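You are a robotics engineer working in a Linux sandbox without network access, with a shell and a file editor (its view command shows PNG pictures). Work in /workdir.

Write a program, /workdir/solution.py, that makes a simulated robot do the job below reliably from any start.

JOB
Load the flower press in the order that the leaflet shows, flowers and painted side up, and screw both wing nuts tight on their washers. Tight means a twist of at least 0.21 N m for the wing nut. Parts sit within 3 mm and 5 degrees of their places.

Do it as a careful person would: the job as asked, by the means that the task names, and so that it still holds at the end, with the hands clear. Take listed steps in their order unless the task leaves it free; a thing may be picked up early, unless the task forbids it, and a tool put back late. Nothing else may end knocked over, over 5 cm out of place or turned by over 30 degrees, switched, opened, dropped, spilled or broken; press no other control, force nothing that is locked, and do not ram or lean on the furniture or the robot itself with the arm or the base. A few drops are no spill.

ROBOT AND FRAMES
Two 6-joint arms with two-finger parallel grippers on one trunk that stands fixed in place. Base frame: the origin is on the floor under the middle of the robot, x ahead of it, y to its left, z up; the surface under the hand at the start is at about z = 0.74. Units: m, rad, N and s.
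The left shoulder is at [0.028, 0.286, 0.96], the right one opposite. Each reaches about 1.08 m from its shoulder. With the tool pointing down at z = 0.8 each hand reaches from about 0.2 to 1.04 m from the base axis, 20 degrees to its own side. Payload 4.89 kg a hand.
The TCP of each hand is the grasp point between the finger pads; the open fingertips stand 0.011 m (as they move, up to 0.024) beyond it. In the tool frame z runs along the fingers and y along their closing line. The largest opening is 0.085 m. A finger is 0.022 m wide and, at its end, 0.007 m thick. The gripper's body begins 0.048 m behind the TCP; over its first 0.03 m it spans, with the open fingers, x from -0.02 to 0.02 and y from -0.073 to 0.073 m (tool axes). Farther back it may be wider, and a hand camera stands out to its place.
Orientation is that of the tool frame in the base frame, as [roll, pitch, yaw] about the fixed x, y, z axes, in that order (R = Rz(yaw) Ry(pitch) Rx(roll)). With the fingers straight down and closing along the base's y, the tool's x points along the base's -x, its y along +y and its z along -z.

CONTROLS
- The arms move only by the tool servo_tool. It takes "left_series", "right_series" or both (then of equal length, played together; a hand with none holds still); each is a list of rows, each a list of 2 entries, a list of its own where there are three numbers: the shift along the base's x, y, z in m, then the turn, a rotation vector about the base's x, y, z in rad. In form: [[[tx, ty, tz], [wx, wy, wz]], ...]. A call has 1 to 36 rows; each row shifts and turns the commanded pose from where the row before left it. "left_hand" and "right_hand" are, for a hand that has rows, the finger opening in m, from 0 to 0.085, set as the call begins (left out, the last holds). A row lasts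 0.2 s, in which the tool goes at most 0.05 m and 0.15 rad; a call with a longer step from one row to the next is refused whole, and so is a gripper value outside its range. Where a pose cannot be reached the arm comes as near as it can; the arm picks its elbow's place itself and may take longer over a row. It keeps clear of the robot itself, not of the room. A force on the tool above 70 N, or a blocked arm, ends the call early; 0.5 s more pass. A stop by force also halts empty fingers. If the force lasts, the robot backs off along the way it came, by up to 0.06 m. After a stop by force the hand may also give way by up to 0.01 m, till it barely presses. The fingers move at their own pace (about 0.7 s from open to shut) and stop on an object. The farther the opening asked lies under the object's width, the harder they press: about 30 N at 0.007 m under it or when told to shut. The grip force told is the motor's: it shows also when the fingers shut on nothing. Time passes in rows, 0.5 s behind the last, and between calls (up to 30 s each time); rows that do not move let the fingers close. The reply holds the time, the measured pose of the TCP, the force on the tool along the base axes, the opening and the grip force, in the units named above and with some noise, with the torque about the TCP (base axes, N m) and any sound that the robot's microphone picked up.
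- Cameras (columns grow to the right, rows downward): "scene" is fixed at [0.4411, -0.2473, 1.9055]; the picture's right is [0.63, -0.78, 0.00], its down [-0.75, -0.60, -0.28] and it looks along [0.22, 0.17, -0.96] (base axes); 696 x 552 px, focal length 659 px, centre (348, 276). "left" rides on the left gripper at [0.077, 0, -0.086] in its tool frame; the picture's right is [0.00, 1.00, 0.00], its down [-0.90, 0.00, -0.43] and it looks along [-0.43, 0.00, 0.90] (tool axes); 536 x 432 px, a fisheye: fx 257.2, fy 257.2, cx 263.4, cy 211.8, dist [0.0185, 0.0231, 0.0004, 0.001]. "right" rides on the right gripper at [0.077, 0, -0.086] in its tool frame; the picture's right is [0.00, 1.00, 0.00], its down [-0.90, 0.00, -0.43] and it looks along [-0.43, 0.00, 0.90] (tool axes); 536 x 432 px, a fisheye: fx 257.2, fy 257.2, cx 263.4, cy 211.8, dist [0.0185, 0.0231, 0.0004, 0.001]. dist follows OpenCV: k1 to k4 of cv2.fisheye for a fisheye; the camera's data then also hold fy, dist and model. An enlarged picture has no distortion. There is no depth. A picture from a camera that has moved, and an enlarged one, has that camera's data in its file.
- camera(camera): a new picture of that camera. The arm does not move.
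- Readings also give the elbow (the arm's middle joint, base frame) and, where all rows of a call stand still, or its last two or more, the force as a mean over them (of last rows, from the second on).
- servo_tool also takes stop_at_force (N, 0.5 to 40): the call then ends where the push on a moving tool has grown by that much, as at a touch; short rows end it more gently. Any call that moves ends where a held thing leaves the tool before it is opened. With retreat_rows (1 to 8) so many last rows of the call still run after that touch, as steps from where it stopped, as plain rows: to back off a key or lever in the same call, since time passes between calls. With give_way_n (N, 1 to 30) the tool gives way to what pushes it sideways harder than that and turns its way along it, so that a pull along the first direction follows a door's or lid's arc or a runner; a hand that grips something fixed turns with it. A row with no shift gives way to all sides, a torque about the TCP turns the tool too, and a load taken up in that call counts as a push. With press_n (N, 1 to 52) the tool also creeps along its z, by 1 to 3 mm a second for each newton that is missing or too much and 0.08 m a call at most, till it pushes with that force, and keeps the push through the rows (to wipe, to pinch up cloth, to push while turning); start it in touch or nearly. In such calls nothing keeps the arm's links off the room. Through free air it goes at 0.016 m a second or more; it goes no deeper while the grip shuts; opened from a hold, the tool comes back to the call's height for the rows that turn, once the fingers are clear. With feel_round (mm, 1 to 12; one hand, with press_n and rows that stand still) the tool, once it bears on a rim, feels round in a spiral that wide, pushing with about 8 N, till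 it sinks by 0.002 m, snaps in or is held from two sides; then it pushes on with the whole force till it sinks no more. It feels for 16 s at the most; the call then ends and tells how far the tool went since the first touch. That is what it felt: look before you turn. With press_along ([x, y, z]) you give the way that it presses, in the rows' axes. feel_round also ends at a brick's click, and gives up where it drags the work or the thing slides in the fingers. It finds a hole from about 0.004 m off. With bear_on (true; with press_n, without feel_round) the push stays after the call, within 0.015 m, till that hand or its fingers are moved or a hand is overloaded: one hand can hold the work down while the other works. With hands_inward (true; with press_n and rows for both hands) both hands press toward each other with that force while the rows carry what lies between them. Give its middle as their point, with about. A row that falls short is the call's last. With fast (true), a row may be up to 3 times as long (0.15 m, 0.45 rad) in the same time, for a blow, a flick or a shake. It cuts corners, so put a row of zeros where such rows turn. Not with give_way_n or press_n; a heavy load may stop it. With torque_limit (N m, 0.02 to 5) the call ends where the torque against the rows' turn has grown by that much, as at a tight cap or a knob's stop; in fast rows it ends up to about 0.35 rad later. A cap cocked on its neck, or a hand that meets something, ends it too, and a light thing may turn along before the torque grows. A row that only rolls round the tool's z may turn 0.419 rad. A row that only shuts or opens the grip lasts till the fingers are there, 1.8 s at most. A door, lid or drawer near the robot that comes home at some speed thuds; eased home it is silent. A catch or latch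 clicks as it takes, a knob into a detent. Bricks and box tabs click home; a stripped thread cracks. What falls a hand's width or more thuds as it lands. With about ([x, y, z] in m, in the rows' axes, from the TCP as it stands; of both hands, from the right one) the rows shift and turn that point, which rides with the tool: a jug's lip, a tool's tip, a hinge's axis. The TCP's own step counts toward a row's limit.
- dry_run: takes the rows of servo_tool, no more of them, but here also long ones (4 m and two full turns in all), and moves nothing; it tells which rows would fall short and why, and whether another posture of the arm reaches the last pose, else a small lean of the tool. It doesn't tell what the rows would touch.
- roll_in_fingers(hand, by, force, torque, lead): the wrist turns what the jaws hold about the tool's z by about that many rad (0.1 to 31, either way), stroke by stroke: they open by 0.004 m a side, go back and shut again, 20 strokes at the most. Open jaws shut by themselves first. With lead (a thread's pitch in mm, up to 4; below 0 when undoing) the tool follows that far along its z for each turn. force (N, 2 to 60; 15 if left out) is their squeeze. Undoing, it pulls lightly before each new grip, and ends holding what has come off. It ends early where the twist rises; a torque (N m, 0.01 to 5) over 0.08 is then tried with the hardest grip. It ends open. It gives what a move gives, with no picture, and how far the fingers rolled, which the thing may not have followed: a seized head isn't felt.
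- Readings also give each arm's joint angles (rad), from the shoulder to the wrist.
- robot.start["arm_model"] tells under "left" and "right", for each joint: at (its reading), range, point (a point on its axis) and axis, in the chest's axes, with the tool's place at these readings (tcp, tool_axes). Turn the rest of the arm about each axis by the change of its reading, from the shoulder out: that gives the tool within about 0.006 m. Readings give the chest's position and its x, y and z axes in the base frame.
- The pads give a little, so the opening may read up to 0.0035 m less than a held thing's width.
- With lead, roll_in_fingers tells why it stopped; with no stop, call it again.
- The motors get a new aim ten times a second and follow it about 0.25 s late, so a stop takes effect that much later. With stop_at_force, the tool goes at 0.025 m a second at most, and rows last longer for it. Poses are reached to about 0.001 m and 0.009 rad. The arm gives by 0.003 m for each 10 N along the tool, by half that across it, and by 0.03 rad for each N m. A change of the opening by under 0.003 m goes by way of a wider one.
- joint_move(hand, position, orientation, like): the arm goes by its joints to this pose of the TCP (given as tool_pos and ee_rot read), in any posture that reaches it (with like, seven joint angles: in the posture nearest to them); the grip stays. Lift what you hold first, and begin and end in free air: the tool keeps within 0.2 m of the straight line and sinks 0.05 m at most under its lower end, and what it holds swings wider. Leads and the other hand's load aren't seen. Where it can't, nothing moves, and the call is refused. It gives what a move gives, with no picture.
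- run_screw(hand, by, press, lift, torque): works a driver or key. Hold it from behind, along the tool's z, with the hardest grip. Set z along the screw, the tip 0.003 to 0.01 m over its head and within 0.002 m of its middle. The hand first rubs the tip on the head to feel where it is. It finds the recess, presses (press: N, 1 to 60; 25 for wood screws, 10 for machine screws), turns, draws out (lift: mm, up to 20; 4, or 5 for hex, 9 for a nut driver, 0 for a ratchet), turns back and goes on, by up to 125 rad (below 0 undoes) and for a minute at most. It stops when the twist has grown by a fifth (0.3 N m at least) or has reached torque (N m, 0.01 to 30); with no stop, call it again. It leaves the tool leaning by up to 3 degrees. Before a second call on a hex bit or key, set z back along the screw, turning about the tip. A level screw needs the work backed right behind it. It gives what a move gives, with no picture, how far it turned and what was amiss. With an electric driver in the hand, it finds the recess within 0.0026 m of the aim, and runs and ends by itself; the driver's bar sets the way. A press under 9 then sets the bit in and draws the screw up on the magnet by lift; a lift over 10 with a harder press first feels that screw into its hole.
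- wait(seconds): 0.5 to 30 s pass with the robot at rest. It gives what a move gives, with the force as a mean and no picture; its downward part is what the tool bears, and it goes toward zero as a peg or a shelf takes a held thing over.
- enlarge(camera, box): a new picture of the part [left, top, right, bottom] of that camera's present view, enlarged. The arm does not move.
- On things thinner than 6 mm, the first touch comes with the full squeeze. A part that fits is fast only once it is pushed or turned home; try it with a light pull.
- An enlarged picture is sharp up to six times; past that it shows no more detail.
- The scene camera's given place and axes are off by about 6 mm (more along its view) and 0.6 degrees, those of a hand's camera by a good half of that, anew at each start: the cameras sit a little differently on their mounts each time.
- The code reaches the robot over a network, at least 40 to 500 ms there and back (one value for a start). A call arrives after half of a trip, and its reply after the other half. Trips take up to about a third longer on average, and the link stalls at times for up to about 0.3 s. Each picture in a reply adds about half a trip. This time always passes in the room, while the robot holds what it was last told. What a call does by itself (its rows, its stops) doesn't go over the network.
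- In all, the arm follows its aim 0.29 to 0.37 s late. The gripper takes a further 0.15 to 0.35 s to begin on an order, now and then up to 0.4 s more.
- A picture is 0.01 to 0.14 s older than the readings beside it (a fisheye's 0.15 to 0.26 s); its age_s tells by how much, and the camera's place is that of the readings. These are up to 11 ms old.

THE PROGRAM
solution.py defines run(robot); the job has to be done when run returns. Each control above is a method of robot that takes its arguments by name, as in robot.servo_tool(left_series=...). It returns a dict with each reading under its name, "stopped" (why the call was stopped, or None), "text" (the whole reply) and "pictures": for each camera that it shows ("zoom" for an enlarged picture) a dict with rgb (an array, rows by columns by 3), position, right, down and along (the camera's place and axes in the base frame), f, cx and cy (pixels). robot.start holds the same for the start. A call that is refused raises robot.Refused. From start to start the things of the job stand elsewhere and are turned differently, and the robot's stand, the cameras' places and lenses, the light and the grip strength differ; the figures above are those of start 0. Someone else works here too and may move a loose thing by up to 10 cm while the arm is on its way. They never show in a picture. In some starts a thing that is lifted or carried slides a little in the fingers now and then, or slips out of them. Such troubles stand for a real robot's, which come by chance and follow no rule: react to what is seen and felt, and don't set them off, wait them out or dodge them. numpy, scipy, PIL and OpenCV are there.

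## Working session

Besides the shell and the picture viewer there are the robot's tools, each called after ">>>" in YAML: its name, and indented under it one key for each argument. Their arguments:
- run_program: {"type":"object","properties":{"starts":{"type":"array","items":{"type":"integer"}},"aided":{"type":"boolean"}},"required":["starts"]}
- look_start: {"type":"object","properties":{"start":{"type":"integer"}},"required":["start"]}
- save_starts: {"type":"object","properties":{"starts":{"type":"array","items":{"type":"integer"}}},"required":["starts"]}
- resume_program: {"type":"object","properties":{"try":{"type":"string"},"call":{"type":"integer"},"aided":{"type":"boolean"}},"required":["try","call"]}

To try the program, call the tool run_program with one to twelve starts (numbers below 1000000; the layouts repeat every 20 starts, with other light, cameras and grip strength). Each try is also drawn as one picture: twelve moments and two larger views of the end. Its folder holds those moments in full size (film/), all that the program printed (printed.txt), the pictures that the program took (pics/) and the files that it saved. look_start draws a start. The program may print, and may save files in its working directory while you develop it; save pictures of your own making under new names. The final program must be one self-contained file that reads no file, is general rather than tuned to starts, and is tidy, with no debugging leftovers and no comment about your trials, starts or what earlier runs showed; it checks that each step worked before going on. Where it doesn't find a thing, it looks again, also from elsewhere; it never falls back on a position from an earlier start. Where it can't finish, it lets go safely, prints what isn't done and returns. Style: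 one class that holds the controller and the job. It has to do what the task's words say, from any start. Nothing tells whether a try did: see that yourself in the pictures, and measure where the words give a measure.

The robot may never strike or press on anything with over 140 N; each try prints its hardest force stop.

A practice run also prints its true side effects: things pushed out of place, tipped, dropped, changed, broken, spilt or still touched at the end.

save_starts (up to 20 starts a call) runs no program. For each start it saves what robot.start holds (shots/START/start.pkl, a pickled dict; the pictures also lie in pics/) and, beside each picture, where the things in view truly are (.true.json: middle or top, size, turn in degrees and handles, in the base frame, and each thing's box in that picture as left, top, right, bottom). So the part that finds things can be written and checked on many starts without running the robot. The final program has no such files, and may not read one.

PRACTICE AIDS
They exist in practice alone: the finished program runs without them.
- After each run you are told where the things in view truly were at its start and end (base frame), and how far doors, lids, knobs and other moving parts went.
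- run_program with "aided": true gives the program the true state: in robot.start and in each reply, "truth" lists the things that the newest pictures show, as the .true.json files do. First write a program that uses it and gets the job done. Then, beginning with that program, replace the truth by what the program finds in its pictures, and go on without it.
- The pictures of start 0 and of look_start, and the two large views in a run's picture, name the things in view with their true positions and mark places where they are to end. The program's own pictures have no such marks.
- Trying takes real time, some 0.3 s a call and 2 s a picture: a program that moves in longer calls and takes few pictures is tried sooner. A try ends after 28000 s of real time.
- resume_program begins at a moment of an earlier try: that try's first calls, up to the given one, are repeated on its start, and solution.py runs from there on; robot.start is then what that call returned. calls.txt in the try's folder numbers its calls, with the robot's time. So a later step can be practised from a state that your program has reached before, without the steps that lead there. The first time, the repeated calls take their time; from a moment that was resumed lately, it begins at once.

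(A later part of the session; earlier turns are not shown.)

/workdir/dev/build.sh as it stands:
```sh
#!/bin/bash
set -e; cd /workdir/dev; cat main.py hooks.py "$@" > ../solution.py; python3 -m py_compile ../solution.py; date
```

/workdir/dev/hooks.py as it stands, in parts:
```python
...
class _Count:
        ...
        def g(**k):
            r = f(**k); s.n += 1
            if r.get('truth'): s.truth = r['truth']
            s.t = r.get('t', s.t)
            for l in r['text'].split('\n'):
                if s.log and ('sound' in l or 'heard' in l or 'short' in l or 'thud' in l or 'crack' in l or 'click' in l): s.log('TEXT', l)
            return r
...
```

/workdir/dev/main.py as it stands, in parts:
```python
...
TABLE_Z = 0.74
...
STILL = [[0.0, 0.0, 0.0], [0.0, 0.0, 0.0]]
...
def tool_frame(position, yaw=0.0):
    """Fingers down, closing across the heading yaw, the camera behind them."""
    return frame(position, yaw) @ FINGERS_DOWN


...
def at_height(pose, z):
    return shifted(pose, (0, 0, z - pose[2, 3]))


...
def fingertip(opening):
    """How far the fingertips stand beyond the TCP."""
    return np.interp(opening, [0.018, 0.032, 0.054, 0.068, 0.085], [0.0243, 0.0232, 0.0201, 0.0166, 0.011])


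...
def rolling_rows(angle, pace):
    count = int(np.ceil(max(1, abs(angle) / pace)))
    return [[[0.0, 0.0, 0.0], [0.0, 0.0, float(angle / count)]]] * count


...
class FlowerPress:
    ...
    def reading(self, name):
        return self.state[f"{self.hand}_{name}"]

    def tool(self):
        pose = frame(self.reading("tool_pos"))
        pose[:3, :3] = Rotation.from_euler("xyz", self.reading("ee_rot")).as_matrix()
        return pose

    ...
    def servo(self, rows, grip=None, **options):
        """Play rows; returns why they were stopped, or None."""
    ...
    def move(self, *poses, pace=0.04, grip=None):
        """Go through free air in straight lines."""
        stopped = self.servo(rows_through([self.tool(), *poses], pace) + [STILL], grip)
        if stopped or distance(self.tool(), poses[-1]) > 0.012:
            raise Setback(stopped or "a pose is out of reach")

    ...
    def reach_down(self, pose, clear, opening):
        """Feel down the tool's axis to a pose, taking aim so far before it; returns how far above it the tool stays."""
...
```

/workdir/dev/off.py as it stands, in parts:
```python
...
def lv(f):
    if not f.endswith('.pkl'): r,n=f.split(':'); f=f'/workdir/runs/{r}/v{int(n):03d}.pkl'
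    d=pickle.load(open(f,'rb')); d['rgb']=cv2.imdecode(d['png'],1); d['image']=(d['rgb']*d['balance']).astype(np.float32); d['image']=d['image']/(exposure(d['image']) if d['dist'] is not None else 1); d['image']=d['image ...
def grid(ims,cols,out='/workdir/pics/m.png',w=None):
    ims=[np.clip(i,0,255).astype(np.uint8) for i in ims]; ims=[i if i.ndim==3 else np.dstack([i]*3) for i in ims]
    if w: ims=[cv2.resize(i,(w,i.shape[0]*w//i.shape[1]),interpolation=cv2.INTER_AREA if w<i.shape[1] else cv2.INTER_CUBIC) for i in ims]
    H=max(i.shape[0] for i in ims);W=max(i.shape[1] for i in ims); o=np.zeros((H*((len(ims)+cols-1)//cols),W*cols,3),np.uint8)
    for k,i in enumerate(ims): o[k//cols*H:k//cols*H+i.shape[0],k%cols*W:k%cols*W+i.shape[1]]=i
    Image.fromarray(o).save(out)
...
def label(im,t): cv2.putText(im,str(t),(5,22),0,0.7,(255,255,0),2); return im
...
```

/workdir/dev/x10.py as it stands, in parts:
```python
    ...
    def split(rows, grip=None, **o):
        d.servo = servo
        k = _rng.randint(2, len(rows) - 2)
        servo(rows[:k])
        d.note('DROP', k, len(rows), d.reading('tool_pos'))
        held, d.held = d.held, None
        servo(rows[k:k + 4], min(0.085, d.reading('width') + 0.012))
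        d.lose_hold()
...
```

```bash
cd /workdir; awk '/STEP setting on wing nut 2/{p=1} p' runs/027_start211/log.txt | grep -v settled | sed 's/the commanded pose.*\[/[/' | cut -c1-175 | head -90
```

```text
[350 586s v117] STEP setting on wing nut 2
[352 589s v118] wing nut [([0.657, -0.166, 0.753], 0.0, 1.25), ([0.541, 0.046, 0.753], 0.0, 0.59)]
[354 593s v119] wing nut [([0.658, -0.163, 0.753], 0.0, 1.29)]
[355 593s v120] small wing nut [ 0.6584 -0.1636  0.7482] 0.67 support 0.92
[357 597s v121] base [ 0.4288 -0.124   0.756 ] -1.4116 support 1.0 3
[358 597s v122] bolt [ 0.4177 -0.055   0.8005] [ 0.02 -0.13 -0.  ] support 0.97
[360 602s v123] wing nut [([0.658, -0.163, 0.753], 0.0, 1.1)]
[361 602s v124] small wing nut [ 0.6585 -0.1633  0.7486] 0.669 support 0.96
[365 612s v124] take depth -0.0028 along 0 lean 0.0
[366 614s v124] grip 0.0028 19.3 [-0.5, 0.3, -0.1] [ 0.36  0.   27.11]
[369 617s v126] held [ 0.36 -0.   29.11] [0. 0. 3.] support 0.72
[369 617s v126] board [ 0.2 -0.2 -0.1] support 0.84
[372 622s v126] in: short 0.0007
[376 626s v127] base [ 0.4286 -0.124   0.756 ] -1.4051 support 1.0 3
[377 626s v128] small wing nut [ 0.417  -0.055   0.8007] 0.673 support 0.9
[377 626s v128] STEP tightening wing nut 2
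[379 628s v129] base [ 0.4284 -0.124   0.756 ] -1.4055 support 1.0 3
[380 628s v130] small wing nut [ 0.4168 -0.0551  0.8007] 0.673 support 0.9
[384 636s v130] stroke False 0.006 [0.417, -0.0541, 0.8249] 0.68 -1.65 0.0026 [0.0, 4.1, 4.7] [0.01, 0.0, 0.04]
[387 645s v130] stroke False 0.0056 [0.417, -0.0548, 0.8245] 1.49 -1.64 0.0036 [-1.3, -0.6, 5.3] [-0.01, 0.02, -0.01]
[391 654s v130] stroke False 0.0048 [0.4169, -0.0546, 0.8237] 1.54 -1.65 0.0041 [-0.5, -0.6, 4.5] [-0.06, 0.03, 0.02]
[393 661s v130] stroke False 0.0047 [0.417, -0.0548, 0.8236] 1.55 -1.65 0.0043 [-0.4, 1.0, 3.7] [0.04, 0.0, 0.05]
[397 671s v130] stroke False 0.0038 [0.4171, -0.0547, 0.8227] 1.56 -1.64 0.0052 [-2.1, -1.6, 7.5] [-0.01, 0.06, 0.02]
[400 679s v130] stroke False 0.0035 [0.4172, -0.0544, 0.8224] 1.6 -1.64 0.0057 [-1.6, -1.2, 6.6] [0.02, 0.02, 0.05]
[404 689s v130] stroke False 0.0032 [0.4171, -0.0545, 0.8221] 1.63 -1.65 0.0054 [0.1, 1.5, 5.3] [0.04, -0.01, 0.03]
[407 700s v130] stopped: stopped in row 8 (right hand): the held thing left the tool; [0.4168, -0.0542, 0.8224]
[407 700s v130] stroke False 0.0035 [0.4168, -0.0542, 0.8224] 1.6 0.82 0.0056 [0.1, -0.8, 0.1] [0.01, 0.01, 0.0]
[410 711s v130] stroke False 0.0026 [0.417, -0.0552, 0.8215] 0.96 -1.65 0.0057 [-1.9, -0.9, 4.5] [0.0, 0.11, 0.06]
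[413 720s v130] stroke False 0.0021 [0.4169, -0.0545, 0.821] 1.62 -1.64 0.0056 [0.0, 1.9, 4.6] [0.03, -0.04, 0.01]
[416 729s v130] stroke False 0.0016 [0.4171, -0.0545, 0.8205] 1.63 -1.65 0.0057 [1.0, 2.2, 5.4] [0.02, -0.03, 0.04]
[419 746s v130] stroke True 0.0007 [0.4172, -0.0545, 0.8196] 1.63 -1.65 0.0055 [-2.0, 2.3, 20.1] [0.06, 0.06, 0.03]
[423 764s v130] stroke True 0.0003 [0.4173, -0.0544, 0.8192] 1.62 -1.65 0.0051 [-3.8, -0.1, 20.3] [0.04, 0.09, 0.04]
[428 783s v130] stopped: stopped in row 18 (right hand): the torque grew by the amount asked; [0.415, -0.0544, 0.8195]
[428 783s v130] stroke True 0.0006 [0.415, -0.0544, 0.8195] 1.59 0.13 0.0079 [-0.4, -0.7, 1.3] [-0.01, -0.03, 0.15]
[433 801s v130] stopped: stopped in row 9 (right hand): the torque grew by the amount asked; [0.4182, -0.054, 0.8192]
[433 801s v130] stroke True 0.0003 [0.4182, -0.054, 0.8192] 0.37 0.02 0.0098 [0.1, 0.4, 1.9] [0.0, -0.02, 0.23]
[433 801s v130] SETBACK the fingers are not on the wing nut's hub
[437 807s v131] base [ 0.4281 -0.1231  0.756 ] -1.412 support 0.1 3
[441 813s v133] base contrast 0.47
[443 816s v134] base [ 0.4189 -0.1242  0.7557] -1.539 support 1.0 3
[445 818s v135] base [ 0.4189 -0.1246  0.7558] -1.5391 support 1.0 3
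[447 820s v136] base [ 0.4191 -0.1243  0.756 ] -1.5392 support 1.0 3
[448 820s v137] small wing nut [ 0.4168 -0.0545  0.7946] 0.17 support 0.98
[451 836s v137] stopped: stopped in row 9 (right hand): the torque grew by the amount asked; [0.4182, -0.0541, 0.8195]
[451 836s v137] stroke True 0.0006 [0.4182, -0.0541, 0.8195] 0.17 -0.16 0.0081 [1.1, -1.4, 2.5] [0.15, 0.04, 0.36]
[452 838s v137] STEP tightening wing nut 1
[455 841s v138] base [ 0.4191 -0.1257  0.756 ] -1.5449 support 0.05 3
[467 860s v144] base contrast 0.46
[469 863s v145] base [ 0.4077 -0.1236  0.7558] -1.7157 support 1.0 3
[471 865s v146] base [ 0.4071 -0.1236  0.7559] -1.7165 support 0.98 3
[473 867s v147] base [ 0.4072 -0.1237  0.756 ] -1.7163 support 1.0 3
[474 867s v148] small wing nut [ 0.3966 -0.1927  0.8004] -1.351 support 0.94
[477 874s v148] stroke False 0.0063 [0.3969, -0.1929, 0.8252] -1.35 -1.65 0.0027 [-1.2, 1.4, 5.3] [0.01, 0.01, 0.04]
[480 882s v148] stroke False 0.0059 [0.3972, -0.1924, 0.8248] 1.5 -1.65 0.0037 [-0.9, 2.9, 6.6] [0.05, -0.03, 0.03]
[482 890s v148] stroke False 0.0051 [0.3971, -0.1924, 0.824] 1.53 -1.65 0.0036 [-0.3, 2.0, 6.2] [0.11, -0.03, 0.02]
[485 898s v148] stroke False 0.0048 [0.3969, -0.1926, 0.8237] 1.53 -1.65 0.004 [3.6, 1.7, 4.9] [0.02, -0.05, 0.03]
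[487 906s v148] stroke False 0.0043 [0.397, -0.1929, 0.8232] 1.54 -1.64 0.0048 [-1.2, -0.8, 5.4] [-0.07, 0.01, 0.03]
[490 914s v148] stroke False 0.0041 [0.3972, -0.1925, 0.823] 1.59 -1.65 0.0052 [-0.6, 0.4, 4.6] [-0.05, 0.03, 0.02]
[492 926s v148] stroke False 0.0033 [0.3968, -0.1929, 0.8222] 1.6 -1.65 0.0056 [-1.7, 0.7, 6.2] [-0.02, 0.02, 0.07]
[494 938s v148] stroke False 0.0031 [0.3966, -0.1926, 0.822] 1.62 -1.65 0.0055 [0.2, 0.0, 5.0] [-0.05, 0.03, 0.03]
[496 946s v148] stroke False 0.0022 [0.3967, -0.1929, 0.8211] 1.62 -1.66 0.0059 [-1.3, 0.4, 7.1] [0.01, 0.03, 0.0]
[498 958s v148] stroke False 0.0018 [0.3967, -0.1931, 0.8207] 1.63 -1.65 0.0055 [-1.3, -2.7, 6.8] [-0.06, 0.03, 0.06]
[502 975s v148] stroke True 0.0013 [0.3968, -0.1929, 0.8202] 1.61 -1.65 0.006 [-6.0, -2.6, 22.5] [-0.06, 0.13, 0.06]
[506 994s v148] stroke True 0.0007 [0.3964, -0.193, 0.8196] 1.64 -1.64 0.0058 [-5.2, -2.9, 19.8] [-0.02, 0.12, 0.07]
[510 1012s v148] stroke True 0.0002 [0.3968, -0.1928, 0.8191] 1.64 -1.65 0.0057 [-3.2, -2.0, 23.2] [-0.04, -0.04, -0.07]
[514 1030s v148] stopped: stopped in row 14 (right hand): the torque grew by the amount asked; [0.3967, -0.1924, 0.8194]
[514 1030s v148] stroke True 0.0005 [0.3967, -0.1924, 0.8194] 1.62 0.72 0.0078 [-1.0, 0.1, 1.6] [0.01, 0.06, 0.11]
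[517 1041s v148] stopped: stopped in row 8 (right hand): the torque grew by the amount asked; [0.3976, -0.1929, 0.8193]
[517 1041s v148] stroke True 0.0004 [0.3976, -0.1929, 0.8193] 0.95 0.65 0.009 [-1.0, 0.6, 1.9] [0.03, 0.06, 0.19]
[518 1043s v148] STEP checking wing nut 2
[521 1047s v149] base [ 0.4075 -0.1237  0.756 ] -1.7246 support 0.1 3
[533 1066s v155] base contrast 0.48
[535 1069s v156] base [ 0.4156 -0.1256  0.7556] -1.8357 support 1.0 3
[537 1071s v157] base [ 0.4155 -0.1258  0.756 ] -1.8355 support 1.0 3
[539 1074s v158] base [ 0.4158 -0.1258  0.756 ] -1.8364 support 1.0 3
[540 1074s v159] small wing nut [ 0.434  -0.0583  0.7944] -0.146 support 0.98
[545 1085s v159] stopped: stopped in row 8 (right hand): the torque grew by the amount asked; [0.4342, -0.0581, 0.8192]
[545 1085s v159] stroke True 0.0003 [0.4342, -0.0581, 0.8192] -0.15 -0.39 0.0055 [-0.3, -0.7, 1.6] [-0.01, -0.03, 0.01]
```

```bash
cd /workdir; for f in runs/027_start20[123478]/log.txt runs/020_start4[0146]/log.txt; do echo "$(basename $(dirname $f)): $(grep -m1 'grip 0.05' $f | cut -d' ' -f4-6)"; grep -A1 "torque grew" $f | grep "stroke" | sed 's/.*stroke //; s/\[0\.[0-9]*, -*0\.[0-9]*, 0\.8[0-9]*\]//' | tr '\n' ';' | sed 's/; */\n/g' | cut -c1-100; done
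```

```text
027_start201: grip 0.0534 36.0
True 0.0007  1.64 0.77 0.0063 [-1.1, 1.1, 2.5] [0.02, 0.0, 0.14]
True 0.0005  0.93 0.71 0.0068 [-0.7, 0.9, 1.7] [0.0, 0.02, 0.16]
True 0.0004  1.6 -1.29 0.0069 [0.5, -1.1, 0.9] [-0.03, -0.02, 0.19]
True 0.0004  -1.1 -1.34 0.007 [-0.6, -0.3, 1.9] [-0.04, -0.01, 0.17]
True 0.0004  0.89 0.75 0.0056 [0.3, -0.4, 1.5] [0.01, 0.02, -0.05]
027_start202: grip 0.0537 31.2
True 0.0005  1.61 -0.09 0.0071 [-0.3, 0.8, 1.3] [0.0, -0.01, 0.18]
True 0.0003  0.11 -0.04 0.0053 [1.0, -1.0, 0.9] [0.03, 0.02, -0.05]
True 0.0003  1.63 -1.42 0.007 [-0.4, -0.4, 2.0] [-0.05, 0.02, 0.14]
True 0.0004  -1.22 -1.39 0.0056 [-1.1, 0.3, 0.2] [0.0, -0.04, -0.03]
True 0.0006  0.04 -0.19 0.0073 [0.6, 0.1, 1.0] [0.01, 0.01, 0.19]
027_start203: grip 0.0538 20.6
True 0.0004  1.64 0.59 0.008 [-0.2, 1.0, 1.9] [0.04, 0.01, 0.11]
True 0.0002  0.83 0.65 0.0054 [-0.1, -1.0, 1.4] [0.05, 0.0, -0.01]
True 0.0005  1.62 -0.54 0.008 [0.6, -1.3, 1.7] [0.0, 0.01, 0.13]
True 0.0006  -0.31 -0.51 0.0055 [-1.1, 0.1, 3.5] [0.01, 0.01, -0.05]
False 0.0004  0.76 0.52 0.0055 [0.4, -0.2, -1.2] [-0.05, 0.14, -0.14]
True 0.0006  0.69 0.28 0.0065 [1.0, -0.7, 1.0] [-0.02, 0.02, 0.15]
027_start204: grip 0.054 33.7
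True 0.0004  1.62 -1.24 0.0069 [0.0, 0.1, 1.1] [-0.01, 0.02, 0.15]
True 0.0004  -1.06 -1.2 0.0056 [-0.4, 0.2, 1.4] [0.02, 0.0, -0.01]
False 0.0034  1.54 -0.61 0.0054 [0.3, -0.4, -1.3] [0.01, -0.03, 0.01]
True 0.0003  -0.47 -1.12 0.0069 [-1.1, -0.5, 3.0] [-0.05, 0.04, 0.13]
True 0.0006  -0.92 -1.19 0.0079 [0.0, -0.6, 1.2] [-0.02, 0.02, 0.19]
True 0.0005  -1.12 -1.29 0.0056 [-0.3, -0.4, 0.9] [-0.01, -0.01, -0.02]
027_start207: grip 0.054 17.4
True 0.0005  1.61 -1.08 0.0075 [-0.7, 0.1, 2.0] [0.0, 0.0, 0.16]
True 0.0006  -0.87 -1.11 0.0077 [-1.1, 0.4, 2.5] [0.01, 0.02, 0.18]
True 0.0003  1.62 -1.57 0.0074 [-0.7, 0.0, 2.5] [-0.02, 0.0, 0.15]
True 0.0005  1.74 1.43 0.0095 [0.0, -0.1, 0.8] [-0.03, 0.01, 0.28]
True 0.0004  -1.02 -1.45 0.0083 [-0.1, 0.4, 1.8] [0.04, 0.02, 0.18]
027_start208: grip 0.0539 26.4
False 0.005  1.54 1.02 0.0051 [-0.6, 0.5, 1.4] [0.01, 0.0, -0.14]
True 0.0006  1.13 0.47 0.006 [0.1, 0.0, 1.4] [0.01, 0.02, 0.15]
True 0.0004  0.62 0.4 0.0063 [0.5, -0.2, 2.0] [0.01, -0.02, 0.18]
False 0.0049  1.54 0.35 0.0039 [-0.5, -0.9, 2.7] [-0.03, 0.03, 0.03]
True 0.0005  0.4 -0.25 0.0064 [-1.4, -0.7, 2.9] [0.01, -0.04, 0.17]
True 0.0004  -0.08 -0.3 0.0065 [-0.8, -0.1, 3.1] [-0.04, 0.05, 0.15]
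False 0.0003  0.56 0.31 0.0058 [0.1, -2.2, 0.5] [-0.01, 0.0, 0.01]
True 0.0005  0.46 0.11 0.0065 [0.1, -1.4, 1.7] [-0.04, 0.05, 0.2]
020_start40: grip 0.0542 28.9
False 0.0029  1.61 0.76 0.0055 [-0.9, -0.1, -0.3] [-0.02, -0.01, -0.02]
True 0.0004  0.89 0.3 0.0056 [0.4, 0.0, 4.0] [0.0, 0.03, 0.01]
True 0.0004  0.43 0.07 0.0063 [0.4, -0.3, 1.2] [0.02, -0.06, 0.14]
False 0.0048  1.6 0.59 0.0045 [-0.8, -0.4, 2.3] [-0.04, 0.01, -0.08]
True 0.0002  0.66 -0.01 0.0065 [-1.1, -0.2, 3.2] [-0.03, -0.03, 0.13]
True 0.0004  0.15 -0.08 0.0073 [2.0, 0.6, 2.3] [-0.06, 0.0, 0.2]
True 0.0002  0.22 0.08 0.0054 [-0.1, 0.5, 1.6] [0.01, 0.03, -0.06]
020_start41: grip 0.054 36.3
False 0.0044  1.62 1.29 0.0056 [-0.9, -0.2, 1.9] [0.04, 0.02, -0.16]
True 0.0003  1.43 1.07 0.0054 [0.2, -0.5, 2.4] [0.01, -0.01, -0.04]
False 0.0045  1.02 -0.52 0.0043 [0.4, 0.2, 1.0] [-0.01, -0.04, -0.04]
True 0.0005  -0.45 -1.1 0.0063 [-0.6, -1.1, 2.1] [0.01, -0.02, 0.07]
True 0.0005  -0.95 -1.17 0.0062 [0.7, -0.3, 0.6] [0.0, 0.03, 0.14]
True 0.0005  1.19 0.81 0.0071 [-0.2, -0.2, 1.3] [-0.02, -0.02, 0.16]
020_start44: grip 0.0534 24.4
True 0.0004  1.6 -1.3 0.0066 [-0.8, -0.3, 1.3] [-0.01, 0.0, 0.16]
True 0.0003  -1.13 -1.35 0.0072 [-0.8, 0.3, 2.0] [-0.05, 0.01, 0.16]
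True 0.0007  1.63 -1.3 0.0068 [0.7, -0.1, 1.6] [0.0, -0.03, 0.14]
True 0.0004  -1.12 -1.36 0.0077 [-3.3, -3.4, 3.2] [-0.02, 0.1, 0.17]
True 0.0002  -1.16 -1.41 0.0054 [-1.5, -0.3, 1.3] [-0.07, -0.02, 0.04]
020_start46: grip 0.0537 25.5
True 0.0005  1.6 -1.32 0.0068 [0.2, -0.3, 2.7] [0.0, -0.03, 0.1]
True 0.0004  -1.14 -1.29 0.0056 [-0.4, -1.3, 0.9] [0.01, 0.04, -0.07]
True 0.0003  1.6 -1.13 0.0074 [-0.2, -1.0, 3.0] [-0.03, 0.0, 0.12]
True 0.0003  -0.91 -1.1 0.0054 [-1.0, 0.1, 3.9] [-0.01, 0.01, -0.04]
False 0.0005  -1.21 -1.4 0.0057 [1.1, 0.4, 0.8] [-0.02, -0.05, 0.01]
True 0.0005  -1.27 -1.53 0.0072 [0.8, 0.1, 0.9] [0.0, 0.02, 0.13]
```

```bash
cd /workdir; ls runs/027_start210 | grep -v "^v\|^ck" ; head -c 600 runs/027_start210/calls.txt; cat dev/off.py; cat dev/t26.py; for s in 200 201 202 203 204 205 206 207 208 209 210 211; do echo "== $s"; awk '/STEP washer 1/{p=1} /STEP setting/{p=0} p' runs/027_start$s/log.txt | grep "\] washer \[\|STEP\|small" | awk '/STEP/{n=0} n++<3' | sed 's/, 0.753\], 0.0//g' | cut -c1-130; done
```

```text
calls.txt
film
film.png
log.txt
pics
printed.txt
solution.py
1 2.9 s servo_tool
2 6.1 s servo_tool
3 6.7 s camera
4 9.5 s servo_tool
5 10.1 s camera
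6 12.3 s servo_tool
7 12.8 s camera
8 16.4 s servo_tool
9 17.0 s camera
10 19.6 s servo_tool
11 20.2 s camera
12 22.7 s servo_tool
13 23.3 s camera
14 25.7 s servo_tool
15 26.3 s camera
16 28.9 s servo_tool
17 29.5 s camera
18 33.6 s servo_tool
19 37.4 s servo_tool
20 38.0 s camera
21 41.0 s servo_tool
22 41.6 s camera
23 43.8 s servo_tool
24 44.4 s camera
25 48.0 s servo_tool
26 48.6 s camera
27 51.2 s servo_tool
28 51.9 s camera
29 54.3 s servo_tool
30 54.9 s camera
31 57.3 s servo_tool
32 57.9 s camera
3import sys,pickle,json,glob; sys.path.insert(0,'/workdir/dev')
from main import *
from PIL import Image
np.set_printoptions(suppress=True,linewidth=200,precision=4,legacy='1.25')
class Fake:
    def __init__(s,st): s.start=st
_st={}
def start_job(i):
    st=pickle.load(open(f'/workdir/shots/{i}/start.pkl','rb')); j=FlowerPress(Fake(st)); j.note=lambda *w:print('   ',*w)
    return j,st
def lv(f):
    if not f.endswith('.pkl'): r,n=f.split(':'); f=f'/workdir/runs/{r}/v{int(n):03d}.pkl'
    d=pickle.load(open(f,'rb')); d['rgb']=cv2.imdecode(d['png'],1); d['image']=(d['rgb']*d['balance']).astype(np.float32); d['image']=d['image']/(exposure(d['image']) if d['dist'] is not None else 1); d['image']=d['image'].astype(np.float32); d['smooth']=cv2.GaussianBlur(d['image'],(0,0),0.7); d.setdefault('covers',[]); return d
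def grid(ims,cols,out='/workdir/pics/m.png',w=None):
    ims=[np.clip(i,0,255).astype(np.uint8) for i in ims]; ims=[i if i.ndim==3 else np.dstack([i]*3) for i in ims]
    if w: ims=[cv2.resize(i,(w,i.shape[0]*w//i.shape[1]),interpolation=cv2.INTER_AREA if w<i.shape[1] else cv2.INTER_CUBIC) for i in ims]
    H=max(i.shape[0] for i in ims);W=max(i.shape[1] for i in ims); o=np.zeros((H*((len(ims)+cols-1)//cols),W*cols,3),np.uint8)
    for k,i in enumerate(ims): o[k//cols*H:k//cols*H+i.shape[0],k%cols*W:k%cols*W+i.shape[1]]=i
    Image.fromarray(o).save(out)
def dots(im,uv,c=(255,0,0),r=0.8):
    for p in np.atleast_2d(uv):
        if np.abs(p).max()<5000: cv2.circle(im,tuple((p*16).astype(int).tolist()),int(r*16),c,-1,cv2.LINE_AA,4)
def label(im,t): cv2.putText(im,str(t),(5,22),0,0.7,(255,255,0),2); return im
def overlay(v,outline,pose,falling=None,r=0.9):
    im=np.clip(v['image'],0,255).astype(np.uint8); e=find_edges(v,outline,pose,2,falling)
    if e is None: return im
    px=project(v,apply(pose,e.points)); ok=e.found&(np.abs(np.sum((px-e.pixels)*e.across,1))<(0.7 if v['dist'] is not None else 1.2))
    dots(im,px[ok],(0,255,0),r); dots(im,px[~ok],(255,0,0),r); return im
from t22 import *
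def neg(g):
    z=lv(g); j=job(z); j.look_closely=lambda *a:z; j.inspect=lambda x:z
    end=min((1,-1),key=lambda e:np.linalg.norm(j.bolt(e)[:2,3]-z['camera'][:2,3]))
    has={t['name'] for t in z['truth'] if np.linalg.norm(np.array(t['centre'][:2])-j.bolt(end)[:2,3])<0.006}
    out=[]
    for kind in ('washer','wing nut'):
        if kind not in has and 'wing nut' not in has:
            r=j.on_end(kind,end); out.append((kind,'washer' in has,r is not None,j.out[-1][-1],g[-22:]))
    return out
R=sum(Pool(2).map(neg,[r[0] for r in rows if 'measure_bolt' in r[1] and not r[2] and ('/016' in r[0] or '/020' in r[0])]),[])
for k in (('washer',False),('wing nut',False),('wing nut',True)):
    r=[x for x in R if x[:2]==k]; print(k,len(r),sum(x[2] for x in r),sorted(r,key=lambda x:-x[3])[:4])
== 200
[194 403s v57] STEP washer 1
[196 407s v58] washer [([0.601, -0.227, 1.11)]
[198 412s v59] washer [([0.6, -0.229, 0.9)]
[222 458s v68] STEP washer 2
[224 463s v69] washer [([0.6, -0.226, 0.45)]
[226 467s v70] washer [([0.6, -0.229, 0.57)]
== 201
[223 343s v61] STEP washer 1
[225 347s v62] washer [([0.541, -0.253, 1.14), ([0.482, -0.446, 0.59), ([0.618, -0.097, 0.787], 0.0, 0.52)]
[227 350s v63] washer [([0.542, -0.255, 0.85)]
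[269 429s v81] STEP washer 2
[271 434s v82] washer [([0.482, -0.446, 0.57), ([0.542, -0.254, 0.53), ([0.618, -0.098, 0.787], 0.0, 0.51)]
[273 438s v83] washer [([0.482, -0.444, 0.52)]
== 202
[199 408s v61] STEP washer 1
[201 412s v62] washer [([0.556, -0.321, 0.83), ([0.748, -0.548, 0.49), ([0.604, -0.101, 0.787], 0.0, 0.49)]
[203 416s v63] washer [([0.556, -0.32, 0.84)]
[225 457s v72] STEP washer 2
[227 462s v73] washer [([0.556, -0.322, 0.58), ([0.604, -0.102, 0.787], 0.0, 0.51), ([0.605, -0.304, 0.42)]
[229 466s v74] washer [([0.557, -0.321, 0.6)]
== 203
[210 401s v61] STEP washer 1
[212 406s v62] washer [([0.594, -0.228, 1.14), ([0.706, -0.017, 0.787], 0.0, 0.52), ([0.514, 0.046, 0.44)]
[214 410s v63] washer [([0.593, -0.23, 0.92)]
[241 473s v72] STEP washer 2
[244 481s v73] washer [([0.553, 0.149, 1.18), ([0.746, 0.157, 0.43), ([0.604, 0.136, 0.41)]
[246 484s v74] washer [([0.552, 0.152, 0.92)]
== 204
[199 354s v59] STEP washer 1
[202 361s v60] washer [([0.549, 0.265, 0.78), ([0.544, 0.304, 0.53), ([0.66, -0.049, 0.42)]
[204 365s v61] washer [([0.55, 0.266, 0.73)]
[235 410s v74] STEP washer 2
[237 414s v75] washer [([0.544, 0.304, 0.54), ([0.551, 0.265, 0.46), ([0.66, -0.049, 0.41)]
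[239 417s v76] washer [([0.543, 0.304, 0.48)]
== 205
[207 364s v63] STEP washer 1
[209 368s v64] washer [([0.534, -0.238, 1.07), ([0.574, -0.085, 0.787], 0.0, 0.48)]
[211 371s v65] washer [([0.536, -0.24, 0.86)]
[235 406s v74] STEP washer 2
[237 410s v75] washer [([0.534, -0.239, 0.51), ([0.574, -0.085, 0.787], 0.0, 0.48), ([0.662, -0.509, 0.41)]
[239 414s v76] washer [([0.536, -0.241, 0.63)]
== 206
[228 426s v71] STEP washer 1
[230 431s v72] washer [([0.632, -0.267, 1.17), ([0.761, -0.08, 0.787], 0.0, 0.54)]
[232 436s v73] washer [([0.63, -0.268, 1.06)]
[256 476s v82] STEP washer 2
[258 481s v83] washer [([0.631, -0.267, 0.54), ([0.761, -0.08, 0.787], 0.0, 0.53)]
[260 486s v84] washer [([0.63, -0.268, 0.6)]
== 207
[201 381s v58] STEP washer 1
[204 388s v59] washer [([0.523, 0.236, 1.0), ([0.65, 0.044, 0.787], 0.0, 0.49)]
[206 391s v60] washer [([0.525, 0.236, 0.99)]
[228 424s v69] STEP washer 2
[230 429s v70] washer [([0.65, 0.044, 0.787], 0.0, 0.5), ([0.524, 0.236, 0.43), ([0.717, 0.212, 0.41)]
[232 433s v71] washer [([0.652, 0.042, 0.787], 0.0, 0.51)]
== 208
[207 324s v61] STEP washer 1
[209 327s v62] washer [([0.591, -0.155, 1.17), ([0.791, -0.374, 0.49), ([0.552, -0.205, 0.47)]
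[211 330s v63] washer [([0.591, -0.16, 0.81)]
[235 364s v72] STEP washer 2
[238 372s v73] washer [([0.619, 0.236, 1.15), ([0.761, 0.031, 0.787], 0.0, 0.45)]
[240 376s v74] washer [([0.618, 0.238, 1.1)]
== 209
[223 433s v61] STEP washer 1
[225 438s v62] washer [([0.487, -0.305, 1.11), ([0.62, -0.059, 0.787], 0.0, 0.48), ([0.723, -0.483, 0.43)]
[227 441s v63] washer [([0.49, -0.304, 0.9)]
[256 492s v72] STEP washer 2
[258 498s v73] washer [([0.488, -0.305, 0.48), ([0.62, -0.06, 0.787], 0.0, 0.47), ([0.723, -0.483, 0.44)]
[260 501s v74] washer [([0.49, -0.304, 0.6)]
== 210
[201 389s v60] STEP washer 1
[203 392s v61] washer [([0.638, -0.449, 0.5), ([0.572, -0.052, 0.787], 0.0, 0.43)]
[205 397s v62] washer []
[236 448s v75] STEP washer 2
[238 453s v76] washer []
[241 459s v77] washer [([0.638, -0.449, 0.49), ([0.573, -0.052, 0.787], 0.0, 0.44)]
== 211
[220 366s v65] STEP washer 1
[222 369s v66] washer [([0.796, -0.314, 0.65), ([0.796, -0.371, 0.51), ([0.674, -0.567, 0.5)]
[224 373s v67] washer []
[256 419s v80] STEP washer 2
[259 427s v81] washer [([0.841, -0.33, 0.61), ([0.834, -0.272, 0.5), ([0.614, 0.038, 0.47)]
[261 431s v82] washer []
```

```bash
cd /workdir; for k in "washer" "wing nut"; do echo "$k: z support"; cat runs/027_start*/log.txt runs/021_start*/log.txt | grep "small $k" | sed 's/.*\[ *\(.*\)\] .* support/\1/' | awk '{z=int($3*200+0.5)/200; s=int($4*10)/10; c[z" "s]++} END{for(k in c) print k":"c[k]}' | sort -n | awk '{if($1!=p){printf "\n%s  ", $1; p=$1} printf "%s ", $2}'; echo; done; cat dev/t22.py dev/t24.py
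```

```text
washer: z support

0.705  0.6:9 0.7:2 
0.71  0.5:10 0.6:30 0.7:63 0.8:7 
0.715  0.3:1 0.5:6 0.6:2 0.7:1 
0.72  0.4:2 0.5:1 
0.725  0.4:1 
0.735  0.3:3 
0.74  0.3:2 
0.745  0.3:1 
0.755  0.2:1 0:1 
0.76  0.3:3 0.9:12 1:9 
0.765  0.2:1 0.3:1 0.9:16 1:29 
0.77  0.2:2 0.3:4 
0.775  0.3:7 
0.78  0.2:1 0.3:3 
0.785  0.3:4 0.4:1 0.5:5 0.8:17 0.9:2 
0.79  0.3:10 0.8:1 
0.795  0.3:4 0.5:10 
0.8  0.3:1 0.5:23 
wing nut: z support

0.75  0.8:1 0.9:41 
0.755  0.9:12 
0.775  0.2:16 
0.78  0.2:2 
0.785  0.2:9 
0.79  0.2:13 
0.795  0.2:2 0.3:2 0.8:2 0.9:7 
0.8  0.6:1 0.8:2 0.9:25 
from off import *
from multiprocessing import Pool
cv2.setNumThreads(1)
rows=pickle.load(open('index.pkl','rb'))
def job(v):
    j=FlowerPress.__new__(FlowerPress); j.base=v['base']; j.stack=v['stack']; j.out=[]; j.note=lambda *w:j.out.append(w); return j
def survey(f):
    v=lv(f); j=job(v); cam=v['camera'][:3,3]; out=[]
    for kind in ('washer','wing nut'):
        near=np.array([cam[0]+0.03,cam[1],LOOSE_Z])
        T=[np.array(t['centre']) for t in v['truth'] if t['name']==kind]
        T=[p for p in T if not j.on_bolt(frame(p)) and in_sight(v,p[None],12)[0] and np.linalg.norm(p-near)<0.28]
        if not T: continue
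        j.spot(v,kind,near,0.36); F=j.out[-1][1]
        false=[c for p,_,c in F if all(np.linalg.norm((p-q)[:2])>0.02 for q in T)]
        for q in T:
            s=max([c for p,_,c in F if np.linalg.norm((p-q)[:2])<0.02]+[0]); out.append((kind,s,sum(x>s for x in false),max(false+[0]),len(false),f[-22:],q.tolist()))
    return out
if __name__=='__main__':
    R=sum(Pool(2).map(survey,pickle.load(open('small.pkl','rb'))),[])
    for kind in ('washer','wing nut'):
        r=[x for x in R if x[0]==kind]; s=np.array([x[1:5] for x in r]); print(kind,len(r),'score pct',np.percentile(s[:,0],[0,5,25,50]).round(2),'rank',np.bincount(s[:,1].astype(int)),'false',np.percentile(s[:,2],[50,90,100]).round(2),'nfalse',s[:,3].mean())
        for x in sorted(r)[:7]: print('  ',x)
from t22 import *
import time
def close(pair):
    f,g=pair; v=lv(f); z=lv(g); j=job(z); j.look_closely=lambda *a:z
    cam=z['camera']; out=[]
    ray=cam[:3,:3]@np.r_[(np.array([268,268])-z['centre'])/z['focal'],1]
    T=[t for t in v['truth'] if t['name'] in('washer','wing nut')]
    if not T: return out
    ang=[np.linalg.norm(np.cross(np.array(t['centre'])-cam[:3,3],ray/np.linalg.norm(ray))) for t in T]
    for t,a in zip(T,ang):
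        if a>0.006: continue
        p=np.array(t['centre']); kind=t['name']; t0=time.time()
        if j.on_bolt(frame(p)):
            end=1 if np.linalg.norm(j.bolt(1)[:2,3]-p[:2])<0.02 else -1
            if kind=='washer' and any(u['name']=='wing nut' and b<0.006 for u,b in zip(T,ang)): continue
            j.inspect=lambda x:v; r=j.on_end(kind,end); w='bolt'; sc=0
        else:
            near=p+(0.004,-0.003,0); near[2]=LOOSE_Z if p[2]<0.78 else 0.793
            F=j.spot(v,kind,near,0.03); sc=j.out[-1][1][0][2] if F else 0; r=j.fit_small(v,kind,F[0]) if F else None; w='loose'
        sup=j.out[-1][-1] if j.out[-1][0]=='small' else 0
        err=(r[:3,3]-p)*1000 if r is not None else np.zeros(3)
        dy=(np.degrees(yaw_of(r))-t['yaw']+90)%180-90 if r is not None and kind!='washer' else 0
        out.append((kind,w,r is not None,sup,sc,np.round(err,1).tolist(),round(dy,1),t['tilt'],g[-22:],round(time.time()-t0,2)))
    return out
if __name__=='__main__':
    P=[(a[0],b[0]) for a,b in zip(rows,rows[1:]) if 'fit_small' in b[1] and not b[2] and ('/016' in a[0] or '/020' in a[0])]
    R=sum(Pool(2).map(close,P),[])
    for kind in ('washer','wing nut'):
      for w in ('loose','bolt'):
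        r=[x for x in R if x[:2]==(kind,w)]; ok=[x for x in r if x[2]]
        print(kind,w,len(r),len(ok),'support',np.percentile([x[3] for x in r],[0,5,50]),'score',np.percentile([x[4] for x in r],[0,5,50]),'err',np.percentile([x[5] for x in ok],[0,50,100],axis=0).tolist(),'yaw',np.percentile([x[6] for x in ok],[0,100]),'t',np.mean([x[-1] for x in r]).round(2))
        for x in sorted(r,key=lambda x:x[3])[:3]: print('   ',x)
```

```bash
cd /workdir/dev; cat > t32.py <<'EOF'
from off import *
ims=[label(lv(g)['image'].clip(0,255).astype(np.uint8),g[4:]) for g in ('027_start210:226','027_start210:227','027_start210:229','027_start210:230','027_start211:133','027_start211:139')]
grid(ims,3,w=500)
EOF
python3 t32.py
```

```text
(no output)
```

View /workdir/pics/m.png

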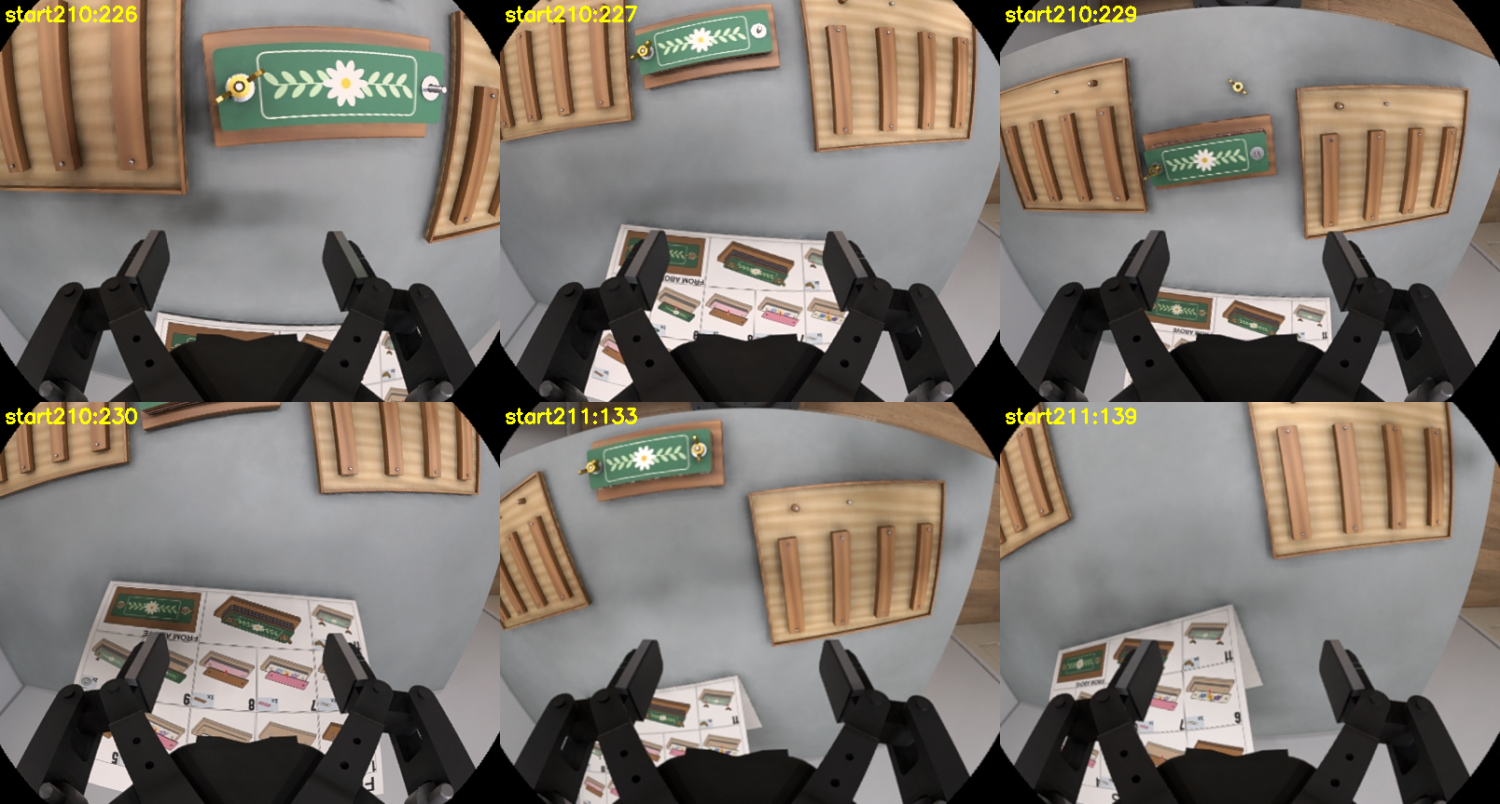

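```bash
cd /workdir/dev
cat > x13.py <<'EOF'
def script(d):
    d.hand = 'left'
    for o in ({}, {'bear_on': True}):
        d.reach_down(tool_frame((0.45, 0.15, TABLE_Z + fingertip(0) - 0.003), 1.0), 0.012, 0.0)
        d.servo([STILL] * 4, 0.0, press_n=6)
        d.servo([STILL] * 6 + rolling_rows(-1.5, 0.1), 0.0, press_n=22, torque_limit=0.04, **o)
        print(o, d.state['stopped'], d.reading('wrist_force'), d.reading('wrist_torque'), d.reading('tool_pos'))
        print([l for l in d.state['text'].split('\n') if not l.startswith(('left_', 'right_', 'chest', 't:'))])
        d.state = d.robot.wait(seconds=1); print('later', d.reading('wrist_force'))
        d.move(at_height(d.tool(), 0.8))
EOF
./build.sh x13.py
```

```text
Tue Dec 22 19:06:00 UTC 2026
```

>>> run_program:
  starts: [0]
  aided: true

```text
start 0: the program ran to its end; ended at 41 s after 17 calls; force stops 0; side effects: none; picture: runs/028_start0/film.png
truly, at the start (base frame, m): flower press base middle [0.777, -0.057, 0.77], turned 37.0 degrees; corrugated spacer middle [0.726, 0.104, 0.764], turned -3.0 degrees; flower blotter middle [0.73, 0.182, 0.763], turned -3.0 degrees; pink blotter middle [0.719, -0.217, 0.763], turned -2.0 degrees; corrugated spacer middle [0.716, -0.295, 0.764], turned -2.0 degrees; flower blotter middle [0.709, -0.451, 0.763], turned -2.0 degrees; pink blotter middle [0.739, 0.338, 0.763], turned -3.0 degrees; corrugated spacer middle [0.735, 0.26, 0.764], turned -3.0 degrees; press top board middle [0.713, -0.373, 0.767], turned -2.0 degrees; washer middle [0.609, 0.128, 0.762], turned -93.0 degrees; washer middle [0.6, -0.229, 0.762], turned -92.0 degrees; wing nut middle [0.741, 0.455, 0.749], turned -106.0 degrees; wing nut middle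 [0.768, -0.568, 0.749], turned -155.0 degrees; blotter tray middle [0.711, 0.222, 0.753], turned -93.0 degrees; spacer tray middle [0.692, -0.333, 0.753], turned -92.0 degrees; flower press leaflet middle [1.0, -0.016, 0.873], turned -88.0 degrees
truly, at the end (base frame, m): flower press base middle [0.777, -0.057, 0.77], turned 37.0 degrees; corrugated spacer middle [0.726, 0.104, 0.764], turned -3.0 degrees; flower blotter middle [0.73, 0.182, 0.763], turned -3.0 degrees; pink blotter middle [0.719, -0.217, 0.763], turned -2.0 degrees; corrugated spacer middle [0.716, -0.295, 0.764], turned -2.0 degrees; flower blotter middle [0.709, -0.451, 0.763], turned -2.0 degrees; pink blotter middle [0.739, 0.338, 0.763], turned -3.0 degrees; corrugated spacer middle [0.735, 0.26, 0.764], turned -3.0 degrees; press top board middle [0.713, -0.373, 0.767], turned -2.0 degrees; washer middle [0.609, 0.128, 0.762], turned -93.0 degrees; washer middle [0.6, -0.229, 0.762], turned -92.0 degrees; wing nut middle [0.741, 0.455, 0.749], turned -106.0 degrees; wing nut middle [0.768, -0.568, 0.749], turned -155.0 degrees; blotter tray middle [0.711, 0.222, 0.753], turned -93.0 degrees; spacer tray middle [0.692, -0.333, 0.753], turned -92.0 degrees
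{} None [0.6, 0.6, -0.1] [0.0, 0.02, 0.0] [0.4487, 0.1495, 0.6732]
["left joints allow a turn about the tool's z of: [2.793, -3.142]"]
later [0.4, -0.3, -0.3]
{'bear_on': True} None [0.1, -0.4, -0.6] [-0.02, 0.01, -0.01] [0.4495, 0.1501, 0.6721]
["left joints allow a turn about the tool's z of: [2.793, -3.142]"]
later [0.3, -0.4, -0.8]
```

```bash
cd /workdir/dev; sed -i 's/(0.45, 0.15,/(0.61, -0.03,/' x13.py; ./build.sh x13.py
```

```text
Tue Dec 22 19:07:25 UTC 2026
```

>>> run_program:
  starts: [0]
  aided: true

```text
start 0: the program ran to its end; ended at 32 s after 17 calls; force stops 0; side effects: none; picture: runs/029_start0/film.png
truly, at the start (base frame, m): flower press base middle [0.777, -0.057, 0.77], turned 37.0 degrees; corrugated spacer middle [0.726, 0.104, 0.764], turned -3.0 degrees; flower blotter middle [0.73, 0.182, 0.763], turned -3.0 degrees; pink blotter middle [0.719, -0.217, 0.763], turned -2.0 degrees; corrugated spacer middle [0.716, -0.295, 0.764], turned -2.0 degrees; flower blotter middle [0.709, -0.451, 0.763], turned -2.0 degrees; pink blotter middle [0.739, 0.338, 0.763], turned -3.0 degrees; corrugated spacer middle [0.735, 0.26, 0.764], turned -3.0 degrees; press top board middle [0.713, -0.373, 0.767], turned -2.0 degrees; washer middle [0.609, 0.128, 0.762], turned -93.0 degrees; washer middle [0.6, -0.229, 0.762], turned -92.0 degrees; wing nut middle [0.741, 0.455, 0.749], turned -106.0 degrees; wing nut middle [0.768, -0.568, 0.749], turned -155.0 degrees; blotter tray middle [0.711, 0.222, 0.753], turned -93.0 degrees; spacer tray middle [0.692, -0.333, 0.753], turned -92.0 degrees; flower press leaflet middle [1.0, -0.016, 0.873], turned -88.0 degrees
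truly, at the end (base frame, m): flower press base middle [0.777, -0.057, 0.77], turned 37.0 degrees; corrugated spacer middle [0.726, 0.104, 0.764], turned -3.0 degrees; flower blotter middle [0.73, 0.182, 0.763], turned -3.0 degrees; pink blotter middle [0.719, -0.217, 0.763], turned -2.0 degrees; corrugated spacer middle [0.716, -0.295, 0.764], turned -2.0 degrees; flower blotter middle [0.709, -0.451, 0.763], turned -2.0 degrees; pink blotter middle [0.739, 0.338, 0.763], turned -3.0 degrees; corrugated spacer middle [0.735, 0.26, 0.764], turned -3.0 degrees; press top board middle [0.713, -0.373, 0.767], turned -2.0 degrees; washer middle [0.609, 0.128, 0.762], turned -93.0 degrees; washer middle [0.6, -0.229, 0.762], turned -92.0 degrees; wing nut middle [0.741, 0.455, 0.749], turned -106.0 degrees; wing nut middle [0.768, -0.568, 0.749], turned -155.0 degrees; blotter tray middle [0.711, 0.222, 0.753], turned -93.0 degrees; spacer tray middle [0.692, -0.333, 0.753], turned -92.0 degrees; flower press leaflet middle [1.0, -0.016, 0.873], turned -88.0 degrees
{} stopped in row 8 (left hand): the torque grew by the amount asked; the commanded pose is now the measured one [-0.1, -0.1, 1.5] [-0.01, 0.01, -0.01] [0.6094, -0.0302, 0.7639]
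["left joints allow a turn about the tool's z of: [4.538, -1.571]", 'stopped in row 8 (left hand): the torque grew by the amount asked; the commanded pose is now the measured one']
later [-0.6, 0.0, 0.9]
{'bear_on': True} stopped in row 8 (left hand): the torque grew by the amount asked; the commanded pose is now the measured one [1.0, -0.6, 1.1] [-0.01, -0.03, 0.02] [0.6102, -0.0287, 0.7639]
["left joints allow a turn about the tool's z of: [4.538, -1.571]", 'stopped in row 8 (left hand): the torque grew by the amount asked; the commanded pose is now the measured one']
later [1.0, 0.2, 0.2]
```

```bash
cd /workdir; ls runs/027_start211/film; python3 -c "
from PIL import Image
im=Image.open('runs/027_start211/film.png'); print(im.size)"; grep -m1 'grip 0.05' runs/027_start211/log.txt
```

```text
00_0s.png
01_35s.png
02_81s.png
03_118s.png
04_167s.png
05_261s.png
06_366s.png
07_563s.png
08_661s.png
09_785s.png
10_975s.png
11_1093s.png
(1280, 1000)
[47 74s v20] grip 0.054 23.6 [-0.9, -0.6, 0.4] [1.65 0.   6.88]
```

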